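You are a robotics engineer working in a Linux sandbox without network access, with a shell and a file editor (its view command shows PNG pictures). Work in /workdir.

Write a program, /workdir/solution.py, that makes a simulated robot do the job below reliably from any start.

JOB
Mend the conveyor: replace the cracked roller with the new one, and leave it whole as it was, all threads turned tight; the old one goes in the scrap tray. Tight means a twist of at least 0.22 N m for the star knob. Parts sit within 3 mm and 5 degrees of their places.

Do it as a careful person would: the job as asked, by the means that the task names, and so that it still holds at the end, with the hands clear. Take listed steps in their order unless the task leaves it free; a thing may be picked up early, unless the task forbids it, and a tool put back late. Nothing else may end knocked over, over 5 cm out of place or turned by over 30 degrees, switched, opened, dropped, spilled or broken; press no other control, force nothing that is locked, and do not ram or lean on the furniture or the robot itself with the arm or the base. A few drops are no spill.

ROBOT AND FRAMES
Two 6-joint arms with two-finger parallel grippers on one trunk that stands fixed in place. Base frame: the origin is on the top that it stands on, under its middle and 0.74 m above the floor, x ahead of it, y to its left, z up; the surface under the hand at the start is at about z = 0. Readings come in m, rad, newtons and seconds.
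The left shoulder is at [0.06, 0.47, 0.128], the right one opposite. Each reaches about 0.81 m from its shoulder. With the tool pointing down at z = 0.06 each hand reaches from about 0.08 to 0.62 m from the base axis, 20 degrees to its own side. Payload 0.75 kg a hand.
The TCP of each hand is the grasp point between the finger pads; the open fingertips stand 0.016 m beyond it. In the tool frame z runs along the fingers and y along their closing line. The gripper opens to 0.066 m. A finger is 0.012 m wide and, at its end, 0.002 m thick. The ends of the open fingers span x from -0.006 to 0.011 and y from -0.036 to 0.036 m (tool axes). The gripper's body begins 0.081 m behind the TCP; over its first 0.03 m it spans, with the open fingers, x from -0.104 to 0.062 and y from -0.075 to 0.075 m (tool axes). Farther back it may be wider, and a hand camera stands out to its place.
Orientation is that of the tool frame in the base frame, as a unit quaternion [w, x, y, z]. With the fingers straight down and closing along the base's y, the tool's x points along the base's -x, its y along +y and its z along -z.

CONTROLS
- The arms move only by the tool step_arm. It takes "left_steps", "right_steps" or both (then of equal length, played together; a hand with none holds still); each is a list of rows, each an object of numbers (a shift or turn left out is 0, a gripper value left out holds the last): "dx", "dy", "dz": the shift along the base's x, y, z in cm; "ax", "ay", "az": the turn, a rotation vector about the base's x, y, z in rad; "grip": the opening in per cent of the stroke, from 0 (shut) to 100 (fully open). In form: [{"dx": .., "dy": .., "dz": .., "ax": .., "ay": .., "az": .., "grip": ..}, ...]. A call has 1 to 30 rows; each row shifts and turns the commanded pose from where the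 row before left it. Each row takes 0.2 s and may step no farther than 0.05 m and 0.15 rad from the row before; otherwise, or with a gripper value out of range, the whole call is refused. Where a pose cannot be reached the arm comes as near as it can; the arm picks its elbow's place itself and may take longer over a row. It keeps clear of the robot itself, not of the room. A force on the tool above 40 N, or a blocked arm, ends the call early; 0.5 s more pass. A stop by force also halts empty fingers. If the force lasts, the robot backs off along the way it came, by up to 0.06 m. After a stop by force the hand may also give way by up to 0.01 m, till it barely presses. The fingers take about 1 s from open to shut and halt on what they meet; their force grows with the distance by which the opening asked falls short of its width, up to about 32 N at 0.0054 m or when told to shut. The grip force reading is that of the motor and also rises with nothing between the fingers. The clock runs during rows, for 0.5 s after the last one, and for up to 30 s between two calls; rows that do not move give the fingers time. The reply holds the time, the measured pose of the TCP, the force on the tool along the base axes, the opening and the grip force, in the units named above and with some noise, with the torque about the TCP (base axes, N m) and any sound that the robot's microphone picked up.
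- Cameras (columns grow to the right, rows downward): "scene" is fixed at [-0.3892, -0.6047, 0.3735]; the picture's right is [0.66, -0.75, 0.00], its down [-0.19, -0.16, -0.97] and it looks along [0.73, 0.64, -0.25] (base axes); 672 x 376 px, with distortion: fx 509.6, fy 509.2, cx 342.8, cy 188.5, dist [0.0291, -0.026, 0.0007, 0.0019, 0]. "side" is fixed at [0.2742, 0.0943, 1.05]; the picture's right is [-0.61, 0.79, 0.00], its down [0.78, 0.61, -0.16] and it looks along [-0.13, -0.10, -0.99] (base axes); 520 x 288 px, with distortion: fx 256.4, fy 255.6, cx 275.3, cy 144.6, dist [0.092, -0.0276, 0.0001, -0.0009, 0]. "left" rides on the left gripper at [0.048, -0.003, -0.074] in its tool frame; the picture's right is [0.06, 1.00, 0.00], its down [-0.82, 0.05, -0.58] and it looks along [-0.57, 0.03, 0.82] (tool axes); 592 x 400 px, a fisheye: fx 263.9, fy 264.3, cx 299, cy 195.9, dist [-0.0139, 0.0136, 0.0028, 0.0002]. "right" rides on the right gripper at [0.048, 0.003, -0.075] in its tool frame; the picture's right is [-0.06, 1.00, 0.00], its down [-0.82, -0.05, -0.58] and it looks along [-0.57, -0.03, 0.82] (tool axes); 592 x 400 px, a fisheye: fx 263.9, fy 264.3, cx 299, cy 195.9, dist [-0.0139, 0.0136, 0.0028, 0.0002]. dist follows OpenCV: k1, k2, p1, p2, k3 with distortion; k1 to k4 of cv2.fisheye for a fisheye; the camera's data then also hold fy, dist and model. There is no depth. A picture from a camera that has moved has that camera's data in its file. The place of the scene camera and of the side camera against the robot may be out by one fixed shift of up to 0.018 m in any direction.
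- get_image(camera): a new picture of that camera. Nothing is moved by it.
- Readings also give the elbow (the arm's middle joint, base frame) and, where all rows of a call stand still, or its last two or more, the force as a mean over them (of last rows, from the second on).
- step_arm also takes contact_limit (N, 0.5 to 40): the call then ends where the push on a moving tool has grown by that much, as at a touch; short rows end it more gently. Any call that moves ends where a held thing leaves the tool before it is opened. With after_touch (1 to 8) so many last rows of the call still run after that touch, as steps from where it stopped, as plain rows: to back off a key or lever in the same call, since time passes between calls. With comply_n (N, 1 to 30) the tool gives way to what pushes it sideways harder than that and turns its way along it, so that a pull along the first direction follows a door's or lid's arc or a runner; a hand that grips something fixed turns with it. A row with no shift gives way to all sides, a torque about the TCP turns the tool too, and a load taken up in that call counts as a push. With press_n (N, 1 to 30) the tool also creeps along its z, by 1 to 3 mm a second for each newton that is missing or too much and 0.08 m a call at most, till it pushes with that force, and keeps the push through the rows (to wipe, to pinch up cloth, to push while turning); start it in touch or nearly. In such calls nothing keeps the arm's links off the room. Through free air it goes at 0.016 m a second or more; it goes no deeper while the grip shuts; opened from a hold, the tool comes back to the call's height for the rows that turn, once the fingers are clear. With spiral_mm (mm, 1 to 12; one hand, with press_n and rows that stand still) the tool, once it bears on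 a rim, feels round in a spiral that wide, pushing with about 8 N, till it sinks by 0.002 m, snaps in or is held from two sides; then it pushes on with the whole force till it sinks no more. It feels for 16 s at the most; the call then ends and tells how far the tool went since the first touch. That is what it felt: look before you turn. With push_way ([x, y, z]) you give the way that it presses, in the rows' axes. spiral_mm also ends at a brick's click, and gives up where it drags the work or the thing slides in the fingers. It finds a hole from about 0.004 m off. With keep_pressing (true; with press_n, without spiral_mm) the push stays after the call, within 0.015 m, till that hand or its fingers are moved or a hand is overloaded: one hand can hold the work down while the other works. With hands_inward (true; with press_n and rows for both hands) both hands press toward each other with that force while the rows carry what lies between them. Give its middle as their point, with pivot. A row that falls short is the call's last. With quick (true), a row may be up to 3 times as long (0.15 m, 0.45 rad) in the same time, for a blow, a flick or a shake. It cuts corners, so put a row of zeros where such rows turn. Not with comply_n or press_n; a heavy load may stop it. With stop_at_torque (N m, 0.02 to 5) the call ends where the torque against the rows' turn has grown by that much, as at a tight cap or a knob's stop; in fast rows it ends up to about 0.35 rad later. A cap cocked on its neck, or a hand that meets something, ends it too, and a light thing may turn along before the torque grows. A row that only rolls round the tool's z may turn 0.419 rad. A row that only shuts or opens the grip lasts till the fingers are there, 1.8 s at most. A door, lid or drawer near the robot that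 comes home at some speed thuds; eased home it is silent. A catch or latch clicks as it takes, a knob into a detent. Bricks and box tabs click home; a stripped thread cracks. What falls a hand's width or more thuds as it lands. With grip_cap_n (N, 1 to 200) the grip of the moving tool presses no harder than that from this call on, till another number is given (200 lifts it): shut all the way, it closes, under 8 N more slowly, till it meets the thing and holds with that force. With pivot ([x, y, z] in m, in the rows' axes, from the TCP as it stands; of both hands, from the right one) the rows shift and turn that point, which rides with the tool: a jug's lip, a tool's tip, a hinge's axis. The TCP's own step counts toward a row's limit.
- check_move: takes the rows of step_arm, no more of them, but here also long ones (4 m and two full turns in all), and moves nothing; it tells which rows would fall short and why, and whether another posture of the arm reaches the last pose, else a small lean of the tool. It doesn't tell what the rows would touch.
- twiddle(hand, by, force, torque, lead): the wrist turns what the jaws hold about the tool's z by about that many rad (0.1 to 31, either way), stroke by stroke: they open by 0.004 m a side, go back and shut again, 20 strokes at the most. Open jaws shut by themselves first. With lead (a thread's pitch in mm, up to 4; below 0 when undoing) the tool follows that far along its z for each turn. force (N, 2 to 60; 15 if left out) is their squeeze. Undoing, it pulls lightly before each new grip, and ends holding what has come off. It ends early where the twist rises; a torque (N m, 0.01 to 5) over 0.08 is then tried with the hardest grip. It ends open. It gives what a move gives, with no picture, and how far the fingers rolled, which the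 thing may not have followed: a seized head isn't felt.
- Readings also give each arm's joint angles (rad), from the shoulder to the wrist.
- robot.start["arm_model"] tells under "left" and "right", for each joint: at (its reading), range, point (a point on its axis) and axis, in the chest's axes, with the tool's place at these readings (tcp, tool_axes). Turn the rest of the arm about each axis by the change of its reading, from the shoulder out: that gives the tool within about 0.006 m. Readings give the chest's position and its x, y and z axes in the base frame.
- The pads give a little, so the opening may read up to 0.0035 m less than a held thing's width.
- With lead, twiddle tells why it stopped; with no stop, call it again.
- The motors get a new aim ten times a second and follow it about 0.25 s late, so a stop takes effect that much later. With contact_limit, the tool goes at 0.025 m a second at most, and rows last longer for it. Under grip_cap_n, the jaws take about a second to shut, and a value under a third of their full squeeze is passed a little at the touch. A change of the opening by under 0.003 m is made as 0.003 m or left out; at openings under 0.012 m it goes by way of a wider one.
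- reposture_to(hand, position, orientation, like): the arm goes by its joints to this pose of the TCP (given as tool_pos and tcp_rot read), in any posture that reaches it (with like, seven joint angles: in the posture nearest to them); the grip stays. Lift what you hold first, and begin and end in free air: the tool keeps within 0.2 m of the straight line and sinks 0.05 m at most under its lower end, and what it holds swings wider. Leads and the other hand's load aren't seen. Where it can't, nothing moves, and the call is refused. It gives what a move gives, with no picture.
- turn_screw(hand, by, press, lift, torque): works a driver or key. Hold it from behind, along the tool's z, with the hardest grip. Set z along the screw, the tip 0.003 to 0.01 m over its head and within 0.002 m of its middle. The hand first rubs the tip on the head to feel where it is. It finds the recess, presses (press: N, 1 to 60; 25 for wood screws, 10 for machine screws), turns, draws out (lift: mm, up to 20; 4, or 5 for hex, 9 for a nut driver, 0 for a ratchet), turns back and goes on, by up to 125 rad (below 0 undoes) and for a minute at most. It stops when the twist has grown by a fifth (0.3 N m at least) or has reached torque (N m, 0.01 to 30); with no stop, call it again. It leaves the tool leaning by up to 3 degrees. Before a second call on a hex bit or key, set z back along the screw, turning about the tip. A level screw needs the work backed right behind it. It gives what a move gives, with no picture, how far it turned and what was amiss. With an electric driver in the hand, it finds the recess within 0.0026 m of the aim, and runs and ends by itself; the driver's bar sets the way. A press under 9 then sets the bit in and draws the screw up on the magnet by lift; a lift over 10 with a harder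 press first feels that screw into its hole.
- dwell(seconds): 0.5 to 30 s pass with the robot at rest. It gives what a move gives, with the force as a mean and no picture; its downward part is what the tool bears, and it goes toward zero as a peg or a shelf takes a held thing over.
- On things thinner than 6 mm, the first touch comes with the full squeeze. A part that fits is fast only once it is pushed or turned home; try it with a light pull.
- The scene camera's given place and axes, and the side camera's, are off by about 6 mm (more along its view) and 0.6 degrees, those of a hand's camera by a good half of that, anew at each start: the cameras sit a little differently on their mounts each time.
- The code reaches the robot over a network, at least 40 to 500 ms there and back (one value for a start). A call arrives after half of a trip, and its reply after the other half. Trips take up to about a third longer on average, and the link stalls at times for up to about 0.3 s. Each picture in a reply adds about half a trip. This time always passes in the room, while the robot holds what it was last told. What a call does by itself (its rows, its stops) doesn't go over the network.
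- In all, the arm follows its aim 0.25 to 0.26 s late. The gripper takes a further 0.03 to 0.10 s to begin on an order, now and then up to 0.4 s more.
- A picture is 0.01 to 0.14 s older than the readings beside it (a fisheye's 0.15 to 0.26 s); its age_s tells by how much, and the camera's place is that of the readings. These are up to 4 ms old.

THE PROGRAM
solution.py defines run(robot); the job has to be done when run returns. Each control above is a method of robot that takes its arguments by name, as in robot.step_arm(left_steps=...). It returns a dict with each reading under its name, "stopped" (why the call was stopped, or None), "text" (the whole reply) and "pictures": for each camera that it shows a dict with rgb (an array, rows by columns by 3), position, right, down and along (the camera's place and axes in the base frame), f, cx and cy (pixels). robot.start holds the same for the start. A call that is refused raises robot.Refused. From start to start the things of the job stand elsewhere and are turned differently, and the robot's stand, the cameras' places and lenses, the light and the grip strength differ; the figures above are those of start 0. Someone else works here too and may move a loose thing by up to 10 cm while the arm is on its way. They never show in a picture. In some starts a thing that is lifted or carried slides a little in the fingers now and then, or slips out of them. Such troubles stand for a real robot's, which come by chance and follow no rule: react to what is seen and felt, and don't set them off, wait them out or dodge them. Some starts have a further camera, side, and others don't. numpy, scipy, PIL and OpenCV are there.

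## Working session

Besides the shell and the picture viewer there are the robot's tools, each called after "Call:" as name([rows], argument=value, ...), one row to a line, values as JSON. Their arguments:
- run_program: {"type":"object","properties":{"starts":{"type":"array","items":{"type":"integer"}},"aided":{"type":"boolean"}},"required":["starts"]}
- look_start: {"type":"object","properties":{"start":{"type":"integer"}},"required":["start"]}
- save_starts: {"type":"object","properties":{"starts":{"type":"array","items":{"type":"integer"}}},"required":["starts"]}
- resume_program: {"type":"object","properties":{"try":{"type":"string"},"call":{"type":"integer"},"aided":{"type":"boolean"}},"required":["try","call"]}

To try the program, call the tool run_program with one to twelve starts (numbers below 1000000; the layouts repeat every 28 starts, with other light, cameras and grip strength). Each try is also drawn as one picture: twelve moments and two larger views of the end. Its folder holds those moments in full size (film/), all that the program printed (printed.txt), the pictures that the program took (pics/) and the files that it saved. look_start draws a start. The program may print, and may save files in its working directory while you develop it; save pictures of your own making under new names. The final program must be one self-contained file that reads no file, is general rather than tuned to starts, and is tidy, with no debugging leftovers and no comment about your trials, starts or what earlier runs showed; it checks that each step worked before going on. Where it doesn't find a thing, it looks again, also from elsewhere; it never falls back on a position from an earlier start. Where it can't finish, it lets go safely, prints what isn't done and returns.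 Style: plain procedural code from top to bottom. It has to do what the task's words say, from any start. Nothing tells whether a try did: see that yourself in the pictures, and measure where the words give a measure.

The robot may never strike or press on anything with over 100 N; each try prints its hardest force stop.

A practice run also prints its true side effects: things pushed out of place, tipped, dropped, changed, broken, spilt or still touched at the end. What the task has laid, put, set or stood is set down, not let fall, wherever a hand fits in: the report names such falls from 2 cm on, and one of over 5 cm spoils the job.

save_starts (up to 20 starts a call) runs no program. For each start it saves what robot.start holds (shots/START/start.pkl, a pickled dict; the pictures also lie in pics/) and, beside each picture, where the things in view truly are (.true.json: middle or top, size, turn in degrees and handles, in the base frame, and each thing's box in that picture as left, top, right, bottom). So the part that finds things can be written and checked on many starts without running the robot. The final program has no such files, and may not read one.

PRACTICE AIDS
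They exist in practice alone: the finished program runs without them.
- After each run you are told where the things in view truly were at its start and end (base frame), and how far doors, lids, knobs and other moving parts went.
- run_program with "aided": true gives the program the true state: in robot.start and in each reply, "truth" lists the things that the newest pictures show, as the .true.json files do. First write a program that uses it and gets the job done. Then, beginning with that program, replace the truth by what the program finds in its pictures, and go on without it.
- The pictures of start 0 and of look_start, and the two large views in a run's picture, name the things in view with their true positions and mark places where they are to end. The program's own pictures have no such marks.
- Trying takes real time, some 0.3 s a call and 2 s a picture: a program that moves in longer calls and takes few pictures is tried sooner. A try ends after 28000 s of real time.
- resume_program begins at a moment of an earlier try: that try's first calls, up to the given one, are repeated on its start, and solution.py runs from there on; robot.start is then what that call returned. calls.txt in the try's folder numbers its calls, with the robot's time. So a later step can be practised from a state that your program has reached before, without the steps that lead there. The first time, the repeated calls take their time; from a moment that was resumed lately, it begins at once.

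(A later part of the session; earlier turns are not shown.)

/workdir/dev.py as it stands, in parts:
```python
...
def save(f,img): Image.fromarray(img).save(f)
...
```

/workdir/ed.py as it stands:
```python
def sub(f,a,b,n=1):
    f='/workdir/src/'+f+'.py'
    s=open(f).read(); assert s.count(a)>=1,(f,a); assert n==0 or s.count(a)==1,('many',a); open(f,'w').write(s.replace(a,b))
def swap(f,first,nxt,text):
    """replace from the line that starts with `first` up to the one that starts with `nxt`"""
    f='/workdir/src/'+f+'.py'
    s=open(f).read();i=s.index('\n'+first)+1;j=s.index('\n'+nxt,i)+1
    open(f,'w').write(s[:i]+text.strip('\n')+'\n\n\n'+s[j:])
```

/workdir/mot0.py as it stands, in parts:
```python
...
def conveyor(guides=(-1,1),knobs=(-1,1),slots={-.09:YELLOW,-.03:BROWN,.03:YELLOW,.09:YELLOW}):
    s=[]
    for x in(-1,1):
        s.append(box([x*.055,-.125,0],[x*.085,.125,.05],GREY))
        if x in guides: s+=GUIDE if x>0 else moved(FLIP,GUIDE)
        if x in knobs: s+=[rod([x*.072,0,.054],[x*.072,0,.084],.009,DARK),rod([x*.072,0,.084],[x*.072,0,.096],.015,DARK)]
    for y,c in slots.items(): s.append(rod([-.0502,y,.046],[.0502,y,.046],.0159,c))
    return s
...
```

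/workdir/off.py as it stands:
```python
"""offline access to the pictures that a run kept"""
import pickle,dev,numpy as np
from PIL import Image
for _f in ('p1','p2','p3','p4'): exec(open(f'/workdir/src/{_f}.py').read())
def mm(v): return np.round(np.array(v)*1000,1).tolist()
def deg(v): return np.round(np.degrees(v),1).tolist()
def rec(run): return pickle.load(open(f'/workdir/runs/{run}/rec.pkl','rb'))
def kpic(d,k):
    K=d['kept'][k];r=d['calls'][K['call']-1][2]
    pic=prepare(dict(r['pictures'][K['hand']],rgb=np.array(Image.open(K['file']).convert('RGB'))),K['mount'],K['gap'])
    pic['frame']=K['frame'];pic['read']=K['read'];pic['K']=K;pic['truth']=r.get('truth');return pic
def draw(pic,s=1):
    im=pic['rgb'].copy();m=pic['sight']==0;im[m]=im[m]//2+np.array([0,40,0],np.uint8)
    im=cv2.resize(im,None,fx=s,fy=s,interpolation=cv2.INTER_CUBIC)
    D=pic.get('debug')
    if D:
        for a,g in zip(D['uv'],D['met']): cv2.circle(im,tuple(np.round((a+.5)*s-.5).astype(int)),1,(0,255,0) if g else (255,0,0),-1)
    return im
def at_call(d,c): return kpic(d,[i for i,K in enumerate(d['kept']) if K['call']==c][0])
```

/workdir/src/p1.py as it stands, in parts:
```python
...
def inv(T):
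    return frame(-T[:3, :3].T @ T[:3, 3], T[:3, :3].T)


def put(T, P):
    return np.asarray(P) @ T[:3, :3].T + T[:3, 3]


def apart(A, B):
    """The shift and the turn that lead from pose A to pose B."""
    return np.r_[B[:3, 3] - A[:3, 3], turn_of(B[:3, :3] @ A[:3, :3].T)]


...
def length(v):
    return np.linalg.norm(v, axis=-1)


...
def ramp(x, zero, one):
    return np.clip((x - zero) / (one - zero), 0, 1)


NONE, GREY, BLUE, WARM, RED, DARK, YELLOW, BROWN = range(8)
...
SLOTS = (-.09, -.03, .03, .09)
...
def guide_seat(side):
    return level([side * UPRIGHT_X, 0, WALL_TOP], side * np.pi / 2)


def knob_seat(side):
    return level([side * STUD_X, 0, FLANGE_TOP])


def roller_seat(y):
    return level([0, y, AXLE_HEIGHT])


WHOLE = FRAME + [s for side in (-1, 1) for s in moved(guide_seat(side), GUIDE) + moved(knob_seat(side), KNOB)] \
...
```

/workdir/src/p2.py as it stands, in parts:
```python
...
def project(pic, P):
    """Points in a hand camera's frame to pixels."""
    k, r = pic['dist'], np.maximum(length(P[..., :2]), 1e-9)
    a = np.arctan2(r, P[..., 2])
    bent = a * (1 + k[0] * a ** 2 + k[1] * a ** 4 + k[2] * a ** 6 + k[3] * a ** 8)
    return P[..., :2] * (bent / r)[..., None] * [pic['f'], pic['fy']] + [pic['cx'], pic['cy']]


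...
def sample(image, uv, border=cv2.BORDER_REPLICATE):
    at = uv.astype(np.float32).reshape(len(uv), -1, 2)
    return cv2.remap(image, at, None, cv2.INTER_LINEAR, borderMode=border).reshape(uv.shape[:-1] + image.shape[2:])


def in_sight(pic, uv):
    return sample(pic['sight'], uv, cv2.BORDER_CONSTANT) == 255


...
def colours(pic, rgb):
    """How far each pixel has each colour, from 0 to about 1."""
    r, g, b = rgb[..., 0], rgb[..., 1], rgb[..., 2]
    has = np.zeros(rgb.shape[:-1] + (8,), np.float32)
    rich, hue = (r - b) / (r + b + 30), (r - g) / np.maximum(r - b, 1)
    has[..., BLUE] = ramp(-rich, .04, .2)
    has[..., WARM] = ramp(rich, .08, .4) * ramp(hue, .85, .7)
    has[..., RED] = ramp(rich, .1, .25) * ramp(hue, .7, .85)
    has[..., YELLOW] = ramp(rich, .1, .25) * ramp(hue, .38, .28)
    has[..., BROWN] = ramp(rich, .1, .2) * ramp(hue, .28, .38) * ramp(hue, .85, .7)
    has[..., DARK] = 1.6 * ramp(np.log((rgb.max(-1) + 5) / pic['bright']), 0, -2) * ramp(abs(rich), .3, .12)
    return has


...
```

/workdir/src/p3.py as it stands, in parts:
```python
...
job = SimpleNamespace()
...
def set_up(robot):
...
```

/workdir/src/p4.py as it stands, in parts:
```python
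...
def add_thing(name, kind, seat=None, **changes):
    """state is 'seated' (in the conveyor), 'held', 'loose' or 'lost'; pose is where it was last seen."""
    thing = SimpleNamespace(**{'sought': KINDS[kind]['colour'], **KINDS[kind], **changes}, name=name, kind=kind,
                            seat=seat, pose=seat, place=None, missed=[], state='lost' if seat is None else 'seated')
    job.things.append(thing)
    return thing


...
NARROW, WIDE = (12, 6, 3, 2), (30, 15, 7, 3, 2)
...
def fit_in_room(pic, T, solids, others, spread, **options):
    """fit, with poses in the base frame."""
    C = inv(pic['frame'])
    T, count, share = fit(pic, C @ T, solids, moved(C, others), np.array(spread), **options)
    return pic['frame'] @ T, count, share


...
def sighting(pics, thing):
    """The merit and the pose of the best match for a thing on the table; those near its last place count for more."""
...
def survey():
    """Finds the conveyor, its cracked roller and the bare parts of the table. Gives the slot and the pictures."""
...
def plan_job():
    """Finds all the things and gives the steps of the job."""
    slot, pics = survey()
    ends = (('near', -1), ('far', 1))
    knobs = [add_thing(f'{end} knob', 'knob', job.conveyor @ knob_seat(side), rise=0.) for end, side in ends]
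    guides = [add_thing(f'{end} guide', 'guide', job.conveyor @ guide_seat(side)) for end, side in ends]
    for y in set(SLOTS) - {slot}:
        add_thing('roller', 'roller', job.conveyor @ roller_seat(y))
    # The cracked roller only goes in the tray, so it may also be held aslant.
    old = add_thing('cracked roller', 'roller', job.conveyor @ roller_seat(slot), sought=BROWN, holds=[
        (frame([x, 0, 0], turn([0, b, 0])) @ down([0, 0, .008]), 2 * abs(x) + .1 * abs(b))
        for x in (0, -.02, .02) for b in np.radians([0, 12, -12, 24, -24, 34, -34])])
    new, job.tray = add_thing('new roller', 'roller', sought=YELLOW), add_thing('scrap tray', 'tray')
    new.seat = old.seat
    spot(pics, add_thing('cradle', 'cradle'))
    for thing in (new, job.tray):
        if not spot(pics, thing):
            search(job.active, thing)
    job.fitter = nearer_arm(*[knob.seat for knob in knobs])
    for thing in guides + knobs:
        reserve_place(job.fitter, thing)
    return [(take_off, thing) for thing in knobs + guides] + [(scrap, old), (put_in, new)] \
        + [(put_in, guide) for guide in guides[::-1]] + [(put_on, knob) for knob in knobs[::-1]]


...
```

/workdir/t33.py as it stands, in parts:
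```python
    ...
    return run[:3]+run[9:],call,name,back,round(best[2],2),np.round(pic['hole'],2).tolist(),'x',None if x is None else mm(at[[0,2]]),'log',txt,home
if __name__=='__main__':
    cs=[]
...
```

View /workdir/v/m.png

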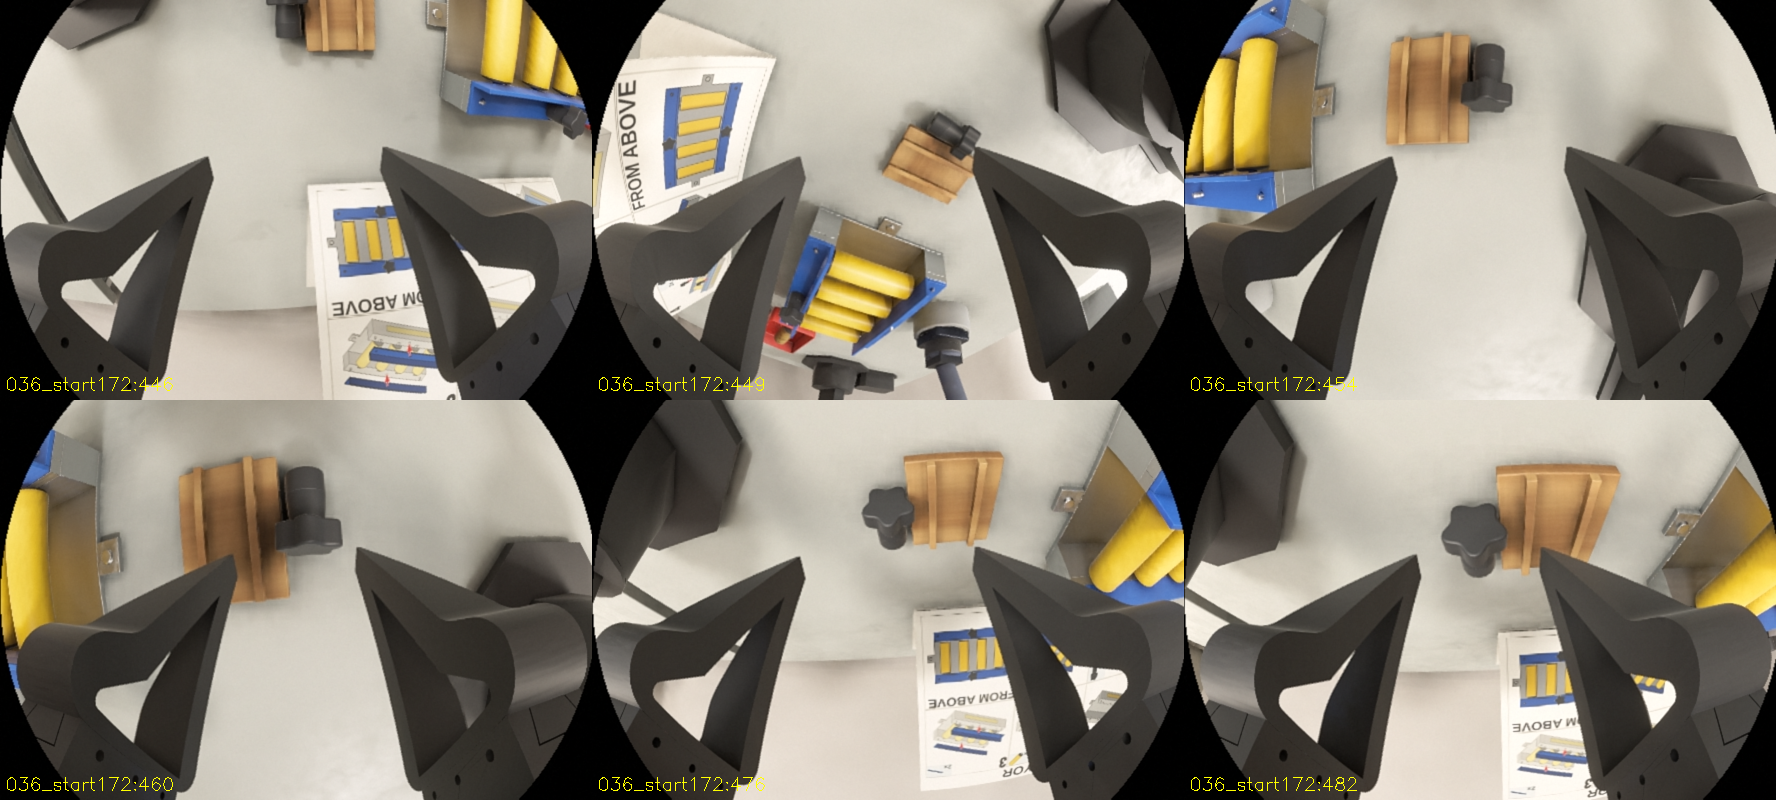

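View /workdir/runs/036_start172/film.png

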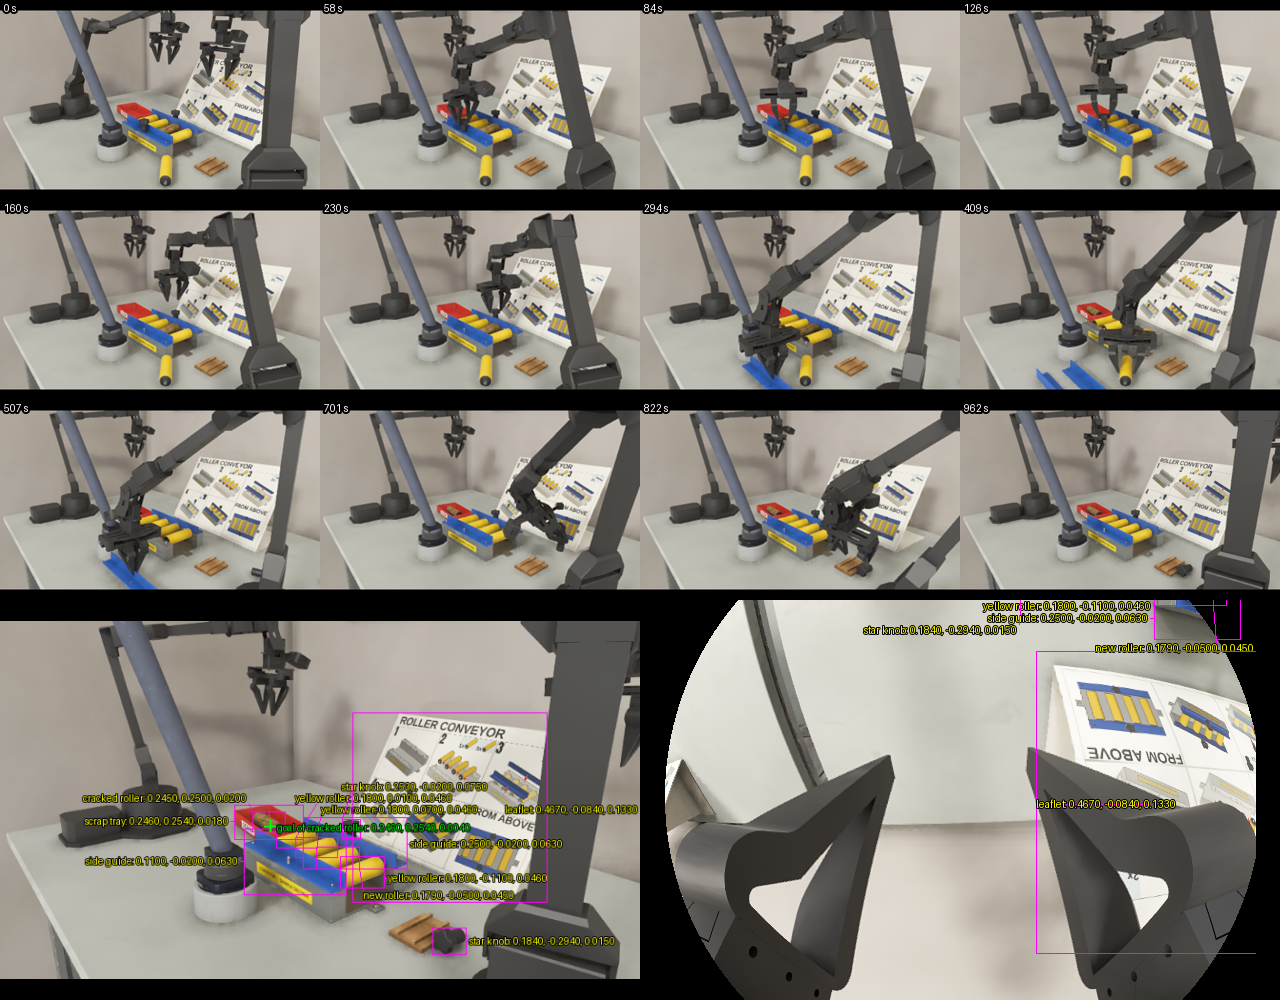

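```bash
cd /workdir && for r in runs/025_* runs/028_* runs/032_* runs/036_*; do n=$(grep -c "left the fingers" $r/o.txt); if [ $n -gt 0 ]; then echo "== $r"; grep -B4 "left the fingers" $r/o.txt | grep -E "travel|grasped|TROUBLE|pull|held thing" | cut -c1-130; fi; done; cat runs/036_start174/printed.txt
```

```text
== runs/028_start113
260 446.2 grasped far guide 3.4 32.8
262 448.8 travel right cost 0.2 [[71.8, -163.7, 105.0], [333.9, -112.9, 119.9]]
263 450.4 STOP stopped in row 4 (right hand): the held thing left the tool; the commanded pose is now the measured one [-0.5  1.  
264 451.3 TROUBLE the far guide has left the fingers
== runs/028_start121
283 475.3 grasped near guide 3.4 33.1
285 478.1 travel right cost 0.2 [[206.8, -157.8, 105.0], [266.0, -58.7, 120.8]]
286 479.5 STOP stopped in row 4 (right hand): the held thing left the tool; the commanded pose is now the measured one [ 0.4  0.  
287 480.4 TROUBLE the near guide has left the fingers
== runs/028_start122
312 560.5 grasped near guide 3.3 33.4
314 563.2 travel right cost 0.2 [[169.3, -158.5, 105.0], [225.1, -59.4, 121.7]]
316 567.1 STOP stopped in row 5 (right hand): the held thing left the tool; the commanded pose is now the measured one [-0.2 -0.8 
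317 568.1 TROUBLE the near guide has left the fingers
== runs/032_start144
163 324.6 grasped far guide 3.2 32.9
165 327.3 travel right cost 0.3 [[233.8, -11.3, 120.0], [256.0, -320.3, 120.0]]
167 331.6 STOP stopped in row 8 (right hand): the held thing left the tool; the commanded pose is now the measured one [0.7 1.3 0.
168 332.5 TROUBLE the far guide has left the fingers
== runs/032_start146
355 642.7 travel left cost 0.5 [[-38.6, 198.5, 135.0], [239.6, 14.0, 135.0]]
356 644.8 STOP stopped in row 5 (left hand): the held thing left the tool; the commanded pose is now the measured one [-0.3 -1.1 -
357 645.7 TROUBLE the far guide has left the fingers
== runs/036_start172
57 126.0 pull 11.0 11.0 [ 0.3  0.8 -3.9]
59 128.1 travel right cost 0.5 [[104.3, -23.5, 135.0], [256.5, -315.9, 135.0]]
63 139.3 STOP stopped in row 3 (right hand): the held thing left the tool; the commanded pose is now the measured one [ 0.6 -0.2  
64 140.1 TROUBLE the near knob has left the fingers
436 728.7 grasped near knob 30.8 33.3
438 731.1 travel right cost 0.3 [[247.7, -310.1, 120.0], [103.9, -25.3, 145.5]]
439 732.6 STOP stopped in row 4 (right hand): the held thing left the tool; the commanded pose is now the measured one [ 0.3 -0.7 
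440 733.4 TROUBLE the near knob has left the fingers
== runs/036_start174
124 243.9 pull 11.0 11.4 [ 0.3 -0.7 -2.6]
126 246.0 travel left cost 0.6 [[251.5, 27.9, 150.0], [-92.2, 195.7, 150.0]]
130 257.4 STOP stopped in row 4 (left hand): the held thing left the tool; the commanded pose is now the measured one [-0.4 -0.4  
131 258.3 TROUBLE the far knob has left the fingers
== runs/036_start177
167 335.2 grasped far guide 3.2 33.3
169 337.9 travel right cost 0.3 [[379.6, -54.9, 120.0], [99.7, -148.1, 120.0]]
171 342.6 STOP stopped in row 9 (right hand): the held thing left the tool; the commanded pose is now the measured one [0.3 0.3 0.
172 343.7 TROUBLE the far guide has left the fingers
The conveyor is mended.
real 1232 cpu 53 pics 47
```

```bash
cd /workdir && cat > t35.py <<'EOF'
"""replay the survey of recorded runs; list all candidate sightings of the new roller and the tray"""
import sys,glob,pickle,numpy as np,os
from PIL import Image
src=''.join(open(f'/workdir/src/{f}.py').read() for f in ('p1','p2','p3','p4'))
if os.environ.get('WARM'):
    src=src.replace("has[..., WARM] = ramp(rich, .08, .4) *","has[..., WARM] = ("+os.environ['WARM']+") *")
exec(src)
LOG=[]
def note(*a): LOG.append(a)
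def keep(*a): pass
def mm(v): return np.round(np.array(v)*1000,1).tolist()
def deg(v): return np.round(np.degrees(v),1).tolist()
class Replay:
    class Refused(Exception): pass
    def __init__(s,d): s.d=d;s.k=0;s.start=d['start']
    def __getattr__(s,name):
        def call(**kw):
            n,okw,r,files=s.d['calls'][s.k];s.k+=1
            assert n==name,(s.k,n,name)
            if isinstance(r,str): raise s.Refused(r)
            r=dict(r);r['pictures']={c:dict(p,rgb=np.array(Image.open(files[c]).convert('RGB'))) for c,p in r.get('pictures',{}).items()}
            return r
        return call
def start(run):
    d=pickle.load(open(f'/workdir/runs/{run}/rec.pkl','rb'));LOG.clear()
    set_up(Replay(d));job.conveyor, job.things, job.active = None, [], job.arms['right']
    return survey()
if __name__=='__main__':
  SEEN=9
  for run in [os.path.basename(r) for p in sys.argv[1:] for r in sorted(glob.glob(f'/workdir/runs/{p}*'))]:
    try: slot,pics=start(run)
    except AssertionError as e: print(run,'skip',e);continue
    conv=[(l[3],l[4]) for l in LOG if l[0]=='conveyor']
    for side in (-1,1): add_thing('k','knob',job.conveyor@knob_seat(side));add_thing('g','guide',job.conveyor@guide_seat(side))
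    for y in SLOTS: add_thing('r','roller',job.conveyor@roller_seat(y))
    new=add_thing('new roller','roller',sought=YELLOW);LOG.clear()
    sighting(pics,new)
    out=[(l[3],l[4],np.round(put(inv(job.conveyor),np.array(l[5])/1000)*1000).astype(int).tolist()) for l in LOG if l[0]=='spot']
    first=max(out,key=lambda o:o[0]/2+o[1])
    false=[o for o in out if length(np.array(o[2][:2])-first[2][:2])>60]
    f=max(false,key=lambda o:o[0]/2+o[1]) if false else None
    print(run,'conv',max(conv),'best %.2f %.2f'%first[:2],first[2],'| false',f and ('%.2f %.2f'%f[:2],f[2]),flush=True)
EOF
(python3 t35.py 036 032 > v/a.txt 2>&1 &  WARM='.5*ramp(rich,.04,.14)+.5*ramp(rich,.14,.45)' python3 t35.py 036 032 > v/b.txt 2>&1; wait); paste -d'\n' v/a.txt v/b.txt | sed 's/np.float64//g;s/np.float32//g'
```

```text
036_start168 conv (671, (0.93)) best 0.95 1.00 [-25, -321, 14] | false ('0.44 0.53', [287, -181, 11])
036_start168 conv (680, (0.94)) best 0.94 0.98 [-25, -321, 14] | false ('0.60 0.44', [292, -21, 15])
036_start169 conv (627, (0.94)) best 0.88 0.96 [139, -209, 13] | false ('0.64 0.44', [331, 42, 15])
036_start169 conv (627, (0.94)) best 0.93 1.00 [138, -210, 11] | false ('0.64 0.49', [331, 42, 14])
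036_start170 conv (726, (0.94)) best 0.93 1.00 [147, 33, 12] | false ('0.70 0.35', [305, -96, 14])
036_start170 conv (732, (0.95)) best 0.93 1.00 [147, 33, 12] | false ('0.69 0.44', [310, -98, 14])
036_start171 conv (718, (0.75)) best 0.90 0.48 [-141, -186, 10] | false ('0.63 0.41', [258, -61, 22])
036_start171 conv (680, (0.74)) best 0.89 0.42 [-132, -191, 16] | false ('0.64 0.45', [256, -61, 24])
036_start172 conv (761, (0.83)) best 0.98 0.98 [-124, -164, 6] | false ('0.44 0.44', [255, -203, 9])
036_start172 conv (761, (0.83)) best 0.98 1.00 [-124, -165, 6] | false ('0.56 0.41', [270, -56, 12])
036_start173 conv (620, (0.7)) best 0.96 0.95 [28, -166, 10] | false ('0.62 0.28', [234, -114, 15])
036_start173 conv (628, (0.71)) best 0.96 0.97 [28, -166, 11] | false ('0.61 0.30', [227, -110, 14])
036_start174 conv (693, (0.75)) best 0.99 1.00 [64, -295, 4] | false ('0.58 0.41', [240, -67, 11])
036_start174 conv (735, (0.81)) best 0.98 1.00 [69, -300, 5] | false ('0.57 0.46', [240, -64, 10])
036_start175 conv (749, (0.79)) best 0.96 0.99 [73, -192, 13] | false ('0.52 0.42', [266, -57, 12])
036_start175 conv (752, (0.79)) best 0.97 1.00 [75, -186, 7] | false ('0.57 0.35', [264, -144, 16])
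036_start176 conv (602, (0.93)) best 0.85 1.00 [88, -179, 15] | false ('0.66 0.36', [267, 25, 15])
036_start176 conv (607, (0.95)) best 0.93 0.96 [80, -182, 16] | false ('0.66 0.40', [267, 25, 15])
036_start177 conv (760, (0.98)) best 0.94 0.90 [25, -311, 10] | false ('0.68 0.39', [291, -94, 16])
036_start177 conv (771, (0.99)) best 0.94 0.91 [24, -310, 11] | false ('0.68 0.46', [290, -98, 16])
036_start178 conv (660, (0.96)) best 0.90 0.96 [150, -66, 16] | false ('0.53 0.57', [291, -216, 16])
036_start178 conv (668, (0.97)) best 0.90 0.94 [149, -66, 18] | false ('0.52 0.81', [296, -222, 12])
036_start179 conv (669, (0.74)) best 0.99 0.94 [124, -45, 10] | false ('0.60 0.53', [247, -120, 25])
036_start179 conv (698, (0.83)) best 0.99 0.94 [124, -45, 10] | false ('0.60 0.54', [247, -121, 24])
032_start144 conv (716, (0.79)) best 0.72 0.95 [-121, -165, 11] | false ('0.54 0.37', [274, -51, 25])
032_start144 conv (767, (0.85)) best 0.71 0.99 [-120, -164, 12] | false ('0.55 0.51', [275, -52, 25])
032_start146 conv (667, (0.72)) best 0.98 1.00 [69, -296, -6] | false ('0.57 0.41', [238, -63, 11])
032_start146 conv (700, (0.75)) best 0.96 1.00 [70, -297, -1] | false ('0.57 0.46', [238, -63, 13])
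032_start150 conv (592, (0.97)) best 0.73 0.91 [151, -68, 17] | false ('0.43 0.59', [322, -183, 14])
032_start150 conv (598, (0.98)) best 0.81 0.99 [145, -69, 24] | false ('0.64 0.54', [325, -24, 15])
032_start152 conv (674, (0.98)) best 0.93 1.00 [161, -73, 30] | false ('0.61 0.46', [340, -82, 15])
032_start152 conv (674, (0.98)) best 0.93 1.00 [161, -72, 30] | false ('0.61 0.50', [339, -82, 15])
032_start154 conv (845, (0.88)) best 0.96 0.98 [54, -187, 11] | false ('0.57 0.24', [254, -118, 22])
032_start154 conv (847, (0.88)) best 0.96 0.97 [54, -187, 12] | false ('0.57 0.34', [265, -106, 20])
032_start156 conv (711, (0.75)) best 0.96 0.99 [33, -353, 6] | false ('0.63 0.47', [251, 5, 24])
032_start156 conv (724, (0.81)) best 0.95 1.00 [31, -345, 16] | false ('0.63 0.63', [252, 6, 23])
032_start157 conv (524, (0.91)) best 0.94 0.96 [99, -327, 16] | false ('0.63 0.97', [4, 149, 7])
032_start157 conv (549, (0.95)) best 0.95 0.98 [98, -327, 18] | false ('0.61 0.97', [0, 149, 6])
032_start159 conv (575, (0.99)) best 0.89 0.94 [-141, -28, 11] | false ('0.54 0.49', [309, -27, 15])
032_start159 conv (578, (0.99)) best 0.94 0.90 [-141, -9, 14] | false ('0.54 0.54', [309, -26, 15])
032_start160 conv (703, (0.77)) best 0.90 0.99 [4, -309, 12] | false ('0.53 0.58', [265, -306, 20])
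032_start160 conv (723, (0.79)) best 0.90 1.00 [4, -308, 13] | false ('0.53 0.61', [264, -307, 21])
032_start162 conv (583, (0.92)) best 0.91 0.99 [27, -365, 12] | false ('0.50 0.63', [237, -77, 26])
032_start162 conv (589, (0.93)) best 0.93 1.00 [27, -363, 13] | false ('0.49 0.79', [237, -76, 25])
032_start163 conv (661, (0.78)) best 0.94 0.88 [-176, -177, 17] | false ('0.60 0.40', [250, -24, 13])
032_start163 conv (667, (0.79)) best 0.94 0.96 [-175, -177, 18] | false ('0.60 0.42', [251, -23, 12])
032_start167 conv (669, (0.94)) best 0.86 0.83 [-156, -19, 12] | false ('0.56 0.60', [186, -195, 16])
032_start167 conv (724, (0.9)) best 0.83 0.93 [-151, -24, 22] | false ('0.58 0.63', [186, -195, 16])
```

```bash
cd /workdir && cat > t36.py <<'EOF'
exec(open('t35.py').read().split("if __name__")[0])
def draw(pic,s=1):
    im=pic['rgb'].copy()
    im=cv2.resize(im,None,fx=s,fy=s,interpolation=cv2.INTER_CUBIC)
    D=pic.get('debug')
    for a,g in zip(D['uv'],D['met']): cv2.circle(im,tuple(np.round((a+.5)*s-.5).astype(int)),1,(0,255,0) if g else (255,0,0),-1)
    return im
ims=[]
for run,where in (('036_start171',[-.141,-.186]),('032_start157',[.004,.149])):
    slot,pics=start(run)
    for side in (-1,1): add_thing('k','knob',job.conveyor@knob_seat(side));add_thing('g','guide',job.conveyor@guide_seat(side))
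    for y in SLOTS: add_thing('r','roller',job.conveyor@roller_seat(y))
    new=add_thing('new roller','roller',sought=YELLOW);LOG.clear()
    _m=measure if 'm0' not in globals() else m0;m0=_m
    def measure(pic,thing,T,a,b):
        r=m0(pic,thing,T,a,b)
        if length(put(inv(job.conveyor),r[0][:3,3])[:2]-where)<.012:
            u,v=pic['debug']['uv'].mean(0).round().astype(int)
            im=np.pad(draw(pic,5),((300,300),(300,300),(0,0)));ims.append(im[5*v:5*v+600,5*u:5*u+600]);print(run,r[1],u,v)
        return r
    SEEN=9;sighting(pics,new)
Image.fromarray(np.hstack(ims[:3])).save('v/m.png')
EOF
python3 t36.py
```

```text
036_start171 0.4823529411764706 45 108
032_start157 0.96875 516 136
```

View /workdir/v/m.png

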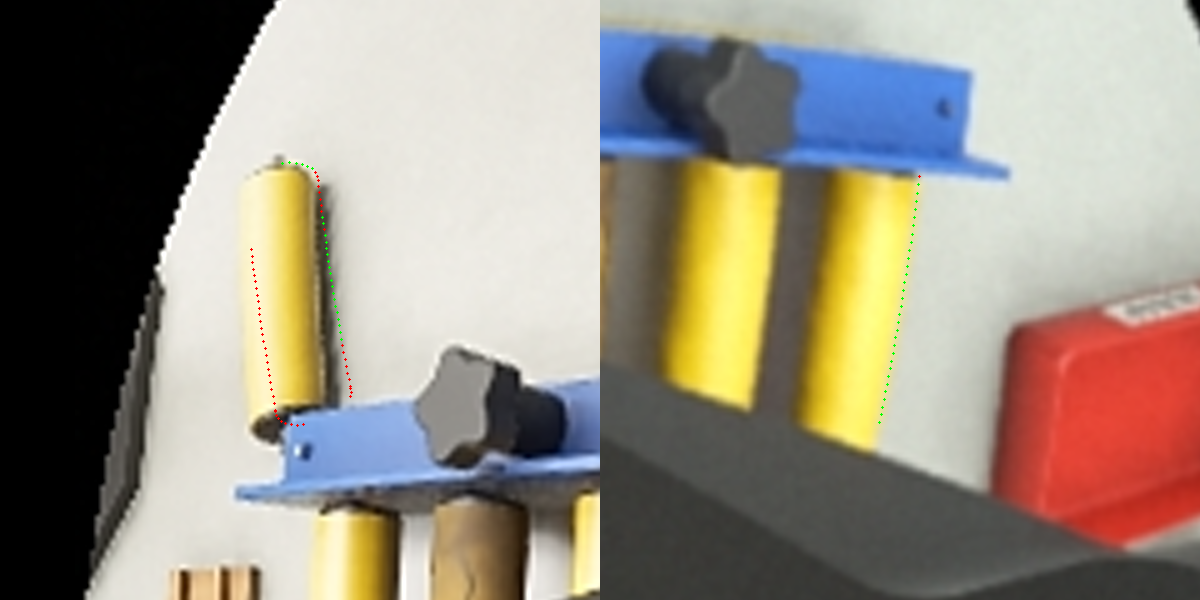

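```bash
cd /workdir && cat > t37.py <<'EOF'
exec(open('off.py').read())
d=rec('036_start171')
pic=at_call(d,19) if 0 else None
for k,K in enumerate(d['kept'][:16]):
    pic=kpic(d,k)
    P=np.array([.0334,-.2615,.016]);uv=project(pic,put(inv(pic['frame']),P[None]))
    print(k,K['call'],K['hand'],uv.round(),in_sight(pic,uv),pic['bright'])
pic=kpic(d,3)
for k in range(6):
    pic=kpic(d,k)
    if k!=5: continue
    for v in (95,108,120):
        row_=pic['image'][v,26:58];h=colours(pic,row_)
        print(v);print(row_.round().astype(int).tolist());print(np.round((row_[:,0]-row_[:,2])/(row_[:,0]+row_[:,2]+30),2).tolist())
EOF
python3 t37.py
```

```text
0 5 left [[  7. -61.]] [False] 206.0
1 7 left [[37. 27.]] [False] 204.0
2 9 left [[ 60. 112.]] [ True] 222.0
3 15 right [[ 230. -137.]] [False] 228.0
4 17 right [[247. -14.]] [False] 254.0
5 19 right [[261. 101.]] [ True] 246.0
6 22 right [[ 229. -137.]] [False] 229.0
7 24 right [[249. -16.]] [False] 228.0
8 26 right [[260. 102.]] [ True] 254.0
9 32 left [[  1. -58.]] [False] 201.0
10 34 left [[44. 24.]] [False] 224.0
11 36 left [[ 59. 111.]] [ True] 212.0
12 43 right [[ 124. -159.]] [False] 210.0
13 45 right [[170. -37.]] [False] 247.0
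14 47 right [[186.  71.]] [ True] 255.0
15 52 left [[  45. -134.]] [False] 197.0
95
[[249, 251, 266], [249, 251, 266], [249, 251, 266], [249, 251, 266], [249, 251, 266], [249, 251, 266], [249, 251, 266], [249, 251, 266], [249, 251, 266], [249, 251, 266], [249, 251, 266], [247, 249, 264], [239, 240, 254], [232, 234, 248], [226, 228, 240], [175, 177, 184], [129, 130, 133], [100, 101, 101], [74, 74, 72], [67, 66, 63], [64, 63, 60], [62, 60, 57], [60, 58, 56], [65, 64, 62], [71, 69, 67], [71, 68, 66], [70, 68, 66], [69, 68, 66], [69, 69, 66], [69, 67, 64], [63, 61, 58], [63, 60, 57]]
[-0.029999999329447746, -0.029999999329447746, -0.029999999329447746, -0.029999999329447746, -0.029999999329447746, -0.029999999329447746, -0.029999999329447746, -0.029999999329447746, -0.029999999329447746, -0.029999999329447746, -0.029999999329447746, -0.029999999329447746, -0.029999999329447746, -0.029999999329447746, -0.029999999329447746, -0.019999999552965164, -0.009999999776482582, -0.0, 0.009999999776482582, 0.019999999552965164, 0.029999999329447746, 0.029999999329447746, 0.029999999329447746, 0.019999999552965164, 0.019999999552965164, 0.029999999329447746, 0.029999999329447746, 0.019999999552965164, 0.019999999552965164, 0.029999999329447746, 0.029999999329447746, 0.029999999329447746]
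108
[[249, 251, 266], [249, 250, 266], [249, 250, 266], [249, 251, 266], [249, 250, 266], [249, 250, 265], [249, 251, 266], [249, 251, 266], [248, 250, 265], [248, 250, 265], [248, 250, 265], [249, 251, 266], [249, 251, 266], [249, 251, 266], [249, 250, 266], [249, 251, 266], [249, 251, 266], [249, 251, 266], [249, 251, 266], [249, 251, 266], [243, 244, 258], [192, 193, 196], [161, 160, 159], [162, 161, 159], [152, 150, 148], [79, 76, 72], [63, 62, 57], [63, 62, 58], [63, 61, 57], [63, 61, 57], [63, 61, 57], [62, 60, 57]]
[-0.029999999329447746, -0.029999999329447746, -0.029999999329447746, -0.029999999329447746, -0.029999999329447746, -0.029999999329447746, -0.029999999329447746, -0.029999999329447746, -0.029999999329447746, -0.029999999329447746, -0.029999999329447746, -0.029999999329447746, -0.029999999329447746, -0.029999999329447746, -0.029999999329447746, -0.029999999329447746, -0.029999999329447746, -0.029999999329447746, -0.029999999329447746, -0.029999999329447746, -0.029999999329447746, -0.009999999776482582, 0.009999999776482582, 0.009999999776482582, 0.009999999776482582, 0.03999999910593033, 0.03999999910593033, 0.029999999329447746, 0.03999999910593033, 0.03999999910593033, 0.03999999910593033, 0.03999999910593033]
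120
[[249, 251, 266], [248, 250, 266], [248, 250, 266], [248, 251, 266], [248, 251, 266], [249, 251, 266], [249, 251, 266], [249, 251, 266], [248, 250, 266], [248, 251, 266], [249, 251, 266], [248, 251, 265], [248, 250, 265], [249, 250, 266], [249, 251, 266], [249, 251, 266], [249, 251, 266], [248, 251, 265], [248, 250, 264], [228, 230, 237], [148, 150, 148], [137, 139, 135], [137, 138, 135], [137, 138, 134], [136, 137, 133], [134, 134, 131], [123, 123, 119], [117, 116, 113], [146, 145, 143], [113, 112, 109], [72, 71, 67], [63, 61, 58]]
[-0.029999999329447746, -0.029999999329447746, -0.029999999329447746, -0.029999999329447746, -0.029999999329447746, -0.029999999329447746, -0.029999999329447746, -0.029999999329447746, -0.029999999329447746, -0.029999999329447746, -0.029999999329447746, -0.029999999329447746, -0.029999999329447746, -0.029999999329447746, -0.029999999329447746, -0.029999999329447746, -0.029999999329447746, -0.029999999329447746, -0.029999999329447746, -0.019999999552965164, 0.0, 0.009999999776482582, 0.009999999776482582, 0.009999999776482582, 0.009999999776482582, 0.009999999776482582, 0.019999999552965164, 0.019999999552965164, 0.009999999776482582, 0.019999999552965164, 0.029999999329447746, 0.03999999910593033]
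```

```bash
cd /workdir && cat > t37.py <<'EOF'
exec(open('off.py').read())
d=rec('036_start171')
for k,u,v in ((2,45,108),(5,None,None),(8,None,None),(14,None,None)):
    pic=kpic(d,k)
    if u is None:
        h=colours(pic,pic['image'])[...,YELLOW];u,v={5:(261,101),8:(260,102),14:(186,71)}[k]
    row_=pic['image'][v,u-22:u+22].astype(float)
    print(k,' '.join('%d/%d'%(r.max(),100*(r[0]-r[2])/(r[0]+r[2]+30)) for r in row_))
ims=[cv2.resize(kpic(d,k)['rgb'][:200,100:400],None,fx=2,fy=2) for k in (5,8,14)]
Image.fromarray(np.hstack(ims)).save('v/m.png')
EOF
python3 t37.py
```

```text
2 238/-1 237/-1 236/-1 237/-1 236/-1 236/-1 236/-1 236/-1 232/0 232/1 236/4 242/6 246/6 247/6 247/7 246/11 244/16 242/23 238/31 231/40 221/47 207/51 188/50 166/45 148/35 146/19 70/21 71/9 123/2 168/0 188/0 202/0 213/0 220/0 224/0 227/-1 230/-1 231/-1 231/-1 231/-1 233/-1 233/-1 234/-1 234/-1
5 255/-1 256/-1 255/-1 254/-1 253/-1 252/-1 252/-1 251/-1 250/-1 250/-1 250/-1 250/-1 248/-1 247/-1 245/-1 241/0 241/0 242/1 244/7 244/14 244/19 248/19 249/15 250/12 250/9 250/6 251/4 250/2 251/0 250/0 250/0 251/2 251/4 250/6 250/10 250/13 249/16 249/20 249/24 248/30 243/33 231/31 222/20 222/8
8 248/2 246/7 244/13 249/15 250/14 250/11 250/8 250/6 250/3 250/1 250/0 254/-1 254/-1 252/0 250/0 250/2 250/4 250/7 250/10 250/13 249/17 248/21 247/26 245/31 238/29 230/20 229/9 229/2 227/0 231/0 233/0 238/0 244/-1 249/-1 253/-1 256/-1 257/-1 258/-2 260/-2 261/-2 263/-2 264/-3 264/-3 264/-3
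14 251/-1 259/-2 263/-3 261/-2 256/-1 250/0 249/1 250/4 249/8 250/12 250/17 250/23 249/29 245/36 239/38 226/31 205/19 190/8 188/2 201/0 223/0 234/0 242/-1 250/-1 255/-1 260/-2 264/-3 266/-3 267/-4 268/-4 268/-4 268/-4 268/-4 268/-4 268/-4 268/-4 268/-4 268/-4 268/-4 268/-4 268/-4 268/-4 268/-4 268/-4
```

View /workdir/v/m.png

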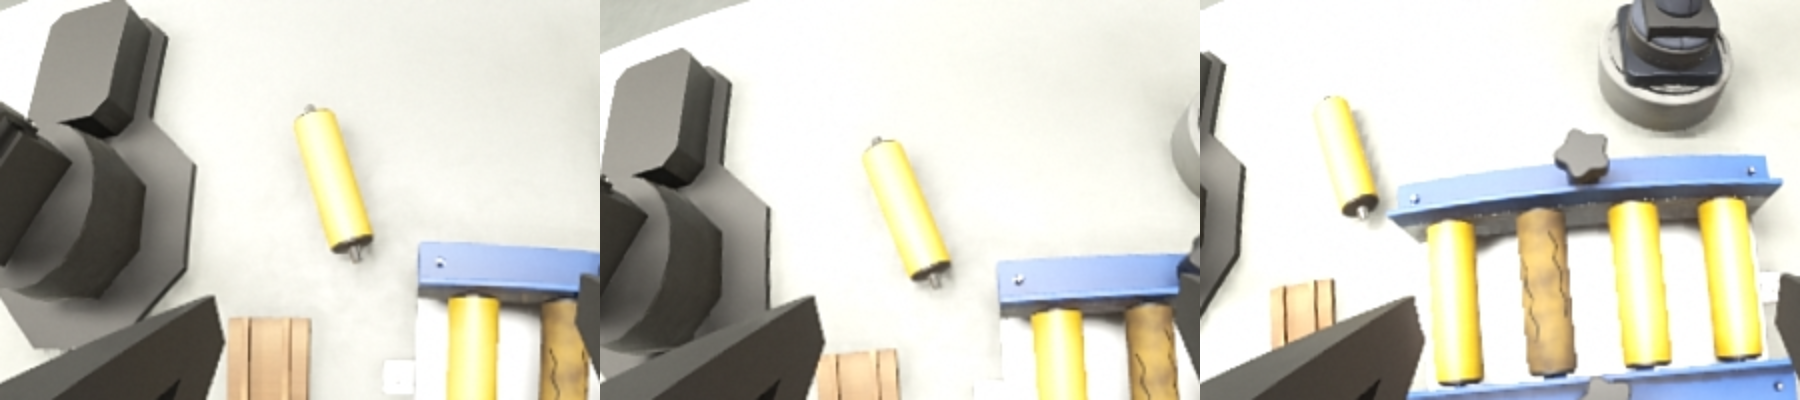

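```bash
cd /workdir && cp -r src old/src_036 && python3 - <<'EOF'
from ed import *
sub('p2','''    has[..., BLUE] = ramp(-rich, .04, .2)
    has[..., WARM] = ramp(rich, .08, .4) * ramp(hue, .85, .7)
    has[..., RED] = ramp(rich, .1, .25) * ramp(hue, .7, .85)
    has[..., YELLOW] = ramp(rich, .1, .25) * ramp(hue, .38, .28)
    has[..., BROWN] = ramp(rich, .1, .2) * ramp(hue, .28, .38) * ramp(hue, .85, .7)
''','''    # Colours pale as the red channel nears its limit.
    warmth = rich * (1 + 1.5 * ramp(r, 200, 245))
    has[..., BLUE] = ramp(-rich, .04, .2)
    has[..., WARM] = ramp(warmth, .08, .4) * ramp(hue, .85, .7)
    has[..., RED] = ramp(warmth, .1, .25) * ramp(hue, .7, .85)
    has[..., YELLOW] = ramp(warmth, .1, .25) * ramp(hue, .38, .28)
    has[..., BROWN] = ramp(warmth, .1, .2) * ramp(hue, .28, .38) * ramp(hue, .85, .7)
''')
EOF
(python3 t35.py 036 > v/b.txt 2>&1 &  python3 t35.py 032 > v/c.txt 2>&1; wait); cat v/c.txt >> v/b.txt; paste -d'\n' v/a.txt v/b.txt | sed 's/np.float64//g;s/np.float32//g'
```

```text
036_start168 conv (671, (0.93)) best 0.95 1.00 [-25, -321, 14] | false ('0.44 0.53', [287, -181, 11])
036_start168 conv (670, (0.93)) best 0.96 1.00 [-25, -321, 14] | false ('0.43 0.48', [270, -260, 18])
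036_start169 conv (627, (0.94)) best 0.88 0.96 [139, -209, 13] | false ('0.64 0.44', [331, 42, 15])
036_start169 conv (627, (0.94)) best 0.88 0.96 [139, -209, 13] | false ('0.64 0.44', [331, 42, 15])
036_start170 conv (726, (0.94)) best 0.93 1.00 [147, 33, 12] | false ('0.70 0.35', [305, -96, 14])
036_start170 conv (725, (0.94)) best 0.93 1.00 [147, 33, 12] | false ('0.70 0.35', [305, -95, 15])
036_start171 conv (718, (0.75)) best 0.90 0.48 [-141, -186, 10] | false ('0.63 0.41', [258, -61, 22])
036_start171 conv (726, (0.76)) best 0.80 0.82 [-138, -197, 23] | false ('0.62 0.41', [258, -61, 22])
036_start172 conv (761, (0.83)) best 0.98 0.98 [-124, -164, 6] | false ('0.44 0.44', [255, -203, 9])
036_start172 conv (762, (0.83)) best 0.98 0.98 [-124, -165, 5] | false ('0.55 0.34', [273, -54, 10])
036_start173 conv (620, (0.7)) best 0.96 0.95 [28, -166, 10] | false ('0.62 0.28', [234, -114, 15])
036_start173 conv (629, (0.71)) best 1.00 0.97 [28, -166, 10] | false ('0.62 0.28', [227, -110, 15])
036_start174 conv (693, (0.75)) best 0.99 1.00 [64, -295, 4] | false ('0.58 0.41', [240, -67, 11])
036_start174 conv (695, (0.76)) best 0.99 1.00 [63, -295, 4] | false ('0.58 0.41', [240, -67, 11])
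036_start175 conv (749, (0.79)) best 0.96 0.99 [73, -192, 13] | false ('0.52 0.42', [266, -57, 12])
036_start175 conv (756, (0.8)) best 0.96 0.98 [73, -192, 13] | false ('0.52 0.42', [266, -57, 12])
036_start176 conv (602, (0.93)) best 0.85 1.00 [88, -179, 15] | false ('0.66 0.36', [267, 25, 15])
036_start176 conv (611, (0.95)) best 0.88 0.99 [88, -178, 15] | false ('0.67 0.35', [267, 25, 16])
036_start177 conv (760, (0.98)) best 0.94 0.90 [25, -311, 10] | false ('0.68 0.39', [291, -94, 16])
036_start177 conv (760, (0.98)) best 0.94 0.90 [25, -311, 10] | false ('0.68 0.38', [291, -94, 16])
036_start178 conv (660, (0.96)) best 0.90 0.96 [150, -66, 16] | false ('0.53 0.57', [291, -216, 16])
036_start178 conv (661, (0.96)) best 0.89 0.96 [150, -66, 17] | false ('0.53 0.57', [292, -216, 16])
036_start179 conv (669, (0.74)) best 0.99 0.94 [124, -45, 10] | false ('0.60 0.53', [247, -120, 25])
036_start179 conv (686, (0.82)) best 0.99 0.96 [125, -44, 8] | false ('0.98 0.88', [3, -154, 12])
032_start144 conv (716, (0.79)) best 0.72 0.95 [-121, -165, 11] | false ('0.54 0.37', [274, -51, 25])
032_start144 conv (718, (0.8)) best 0.96 1.00 [-121, -164, 10] | false ('0.61 0.40', [271, -38, 16])
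032_start146 conv (667, (0.72)) best 0.98 1.00 [69, -296, -6] | false ('0.57 0.41', [238, -63, 11])
032_start146 conv (688, (0.75)) best 0.98 1.00 [70, -297, -5] | false ('0.57 0.40', [239, -62, 11])
032_start150 conv (592, (0.97)) best 0.73 0.91 [151, -68, 17] | false ('0.43 0.59', [322, -183, 14])
032_start150 conv (599, (0.98)) best 0.87 0.95 [152, -68, 16] | false ('0.64 0.45', [325, -24, 15])
032_start152 conv (674, (0.98)) best 0.93 1.00 [161, -73, 30] | false ('0.61 0.46', [340, -82, 15])
032_start152 conv (674, (0.98)) best 0.94 1.00 [161, -72, 30] | false ('0.61 0.44', [340, -82, 15])
032_start154 conv (845, (0.88)) best 0.96 0.98 [54, -187, 11] | false ('0.57 0.24', [254, -118, 22])
032_start154 conv (845, (0.88)) best 0.96 0.98 [54, -187, 11] | false ('0.57 0.24', [254, -118, 22])
032_start156 conv (711, (0.75)) best 0.96 0.99 [33, -353, 6] | false ('0.63 0.47', [251, 5, 24])
032_start156 conv (726, (0.81)) best 0.96 0.99 [33, -353, 6] | false ('0.63 0.49', [252, 6, 22])
032_start157 conv (524, (0.91)) best 0.94 0.96 [99, -327, 16] | false ('0.63 0.97', [4, 149, 7])
032_start157 conv (550, (0.96)) best 0.95 0.96 [99, -327, 16] | false ('0.70 0.97', [4, 149, 7])
032_start159 conv (575, (0.99)) best 0.89 0.94 [-141, -28, 11] | false ('0.54 0.49', [309, -27, 15])
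032_start159 conv (575, (0.99)) best 0.95 0.92 [-141, -27, 11] | false ('0.55 0.48', [306, -28, 16])
032_start160 conv (703, (0.77)) best 0.90 0.99 [4, -309, 12] | false ('0.53 0.58', [265, -306, 20])
032_start160 conv (722, (0.79)) best 0.94 1.00 [4, -309, 12] | false ('0.53 0.57', [266, -306, 18])
032_start162 conv (583, (0.92)) best 0.91 0.99 [27, -365, 12] | false ('0.50 0.63', [237, -77, 26])
032_start162 conv (592, (0.94)) best 0.92 0.99 [27, -366, 12] | false ('0.50 0.63', [237, -77, 26])
032_start163 conv (661, (0.78)) best 0.94 0.88 [-176, -177, 17] | false ('0.60 0.40', [250, -24, 13])
032_start163 conv (662, (0.78)) best 0.97 0.87 [-176, -177, 16] | false ('0.60 0.41', [250, -24, 13])
032_start167 conv (669, (0.94)) best 0.86 0.83 [-156, -19, 12] | false ('0.56 0.60', [186, -195, 16])
032_start167 conv (730, (0.9)) best 0.98 0.93 [-156, -19, 13] | false ('0.56 0.60', [187, -195, 16])
```

```bash
cd /workdir && cat > t38.py <<'EOF'
exec(open('t35.py').read().split("if __name__")[0])
import glob
for run in ['036_start179','032_start157','036_start171','036_start173','032_start146']:
    slot,pics=start(run);print(run)
    for pic in pics:
        for reaches,spread in ((WIDE,[.01]*3+[.04]*3),):
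            T,n,sh=fit_in_room(pic,job.conveyor,WHOLE,[],spread,reaches=reaches,pivot=np.zeros(3),shades=[BLUE,WARM])
            print('  ',n,round(sh,2),mm(apart(job.conveyor,T)[:3]),deg(apart(job.conveyor,T)[3:]))
EOF
python3 t38.py
```

```text
036_start179
   69 0.99 [-2.3, 10.2, -6.2] [1.2, 0.3, 0.1]
   681 0.81 [-0.1, 0.1, 0.1] [-0.0, 0.1, -0.0]
   362 0.71 [7.1, -13.4, 8.4] [-3.1, -0.8, 1.1]
   343 0.84 [-1.6, 0.0, 2.6] [0.1, 0.3, 0.4]
   671 0.74 [0.1, -0.0, 0.1] [-0.0, -0.1, -0.0]
   245 0.75 [-1.0, -0.1, -3.3] [-0.4, -0.1, -0.4]
032_start157
   551 0.96 [-0.0, -0.0, -0.0] [-0.0, 0.1, -0.0]
   533 0.96 [-3.6, -6.3, 8.8] [-0.6, -0.1, -0.6]
   252 0.98 [-0.5, -11.8, 16.1] [-1.4, -0.5, -0.7]
   492 0.84 [0.1, 0.2, -0.2] [0.1, 0.0, 0.0]
   377 0.87 [-0.6, 7.4, 8.8] [0.9, -0.5, 0.1]
   131 1.0 [1.9, 12.1, 16.4] [1.5, -0.6, -0.3]
036_start171
   135 0.81 [-5.9, 5.5, -7.4] [0.8, 0.3, -0.7]
   584 0.72 [-0.1, 0.1, 0.1] [-0.0, 0.1, -0.0]
   199 0.56 [2.1, -6.0, 1.9] [-0.6, 0.4, 1.1]
   256 0.88 [-3.3, 6.4, -0.1] [0.9, 0.7, 0.0]
   725 0.76 [-0.1, -0.0, 0.0] [-0.0, 0.1, 0.0]
   426 0.79 [2.1, -8.2, -0.0] [-1.8, -0.3, 0.6]
036_start173
   148 0.77 [-2.9, -2.8, -6.0] [-0.0, 0.6, -0.4]
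   545 0.7 [-0.3, 0.1, 0.2] [-0.0, 0.2, -0.1]
   239 0.58 [2.0, -5.7, -4.3] [-0.0, -0.1, -0.3]
   101 0.99 [-1.1, 0.0, -9.4] [-0.4, 0.6, -0.2]
   625 0.7 [-0.2, -0.1, 0.1] [-0.1, 0.3, 0.0]
   494 0.71 [4.0, 5.0, 2.3] [2.0, 0.6, 0.9]
032_start146
   313 0.88 [-1.9, 1.9, -3.6] [0.3, 0.4, -0.6]
   682 0.75 [0.0, 0.0, 0.0] [0.0, 0.0, -0.0]
   221 0.74 [2.0, -0.9, 0.8] [-0.2, 0.2, 0.7]
   328 0.78 [8.0, 3.7, -3.8] [0.6, -0.3, -0.5]
   684 0.75 [-0.1, -0.3, 0.3] [-0.2, 0.1, 0.0]
   220 0.69 [-3.8, 9.4, -1.2] [1.5, -0.6, 1.3]
```

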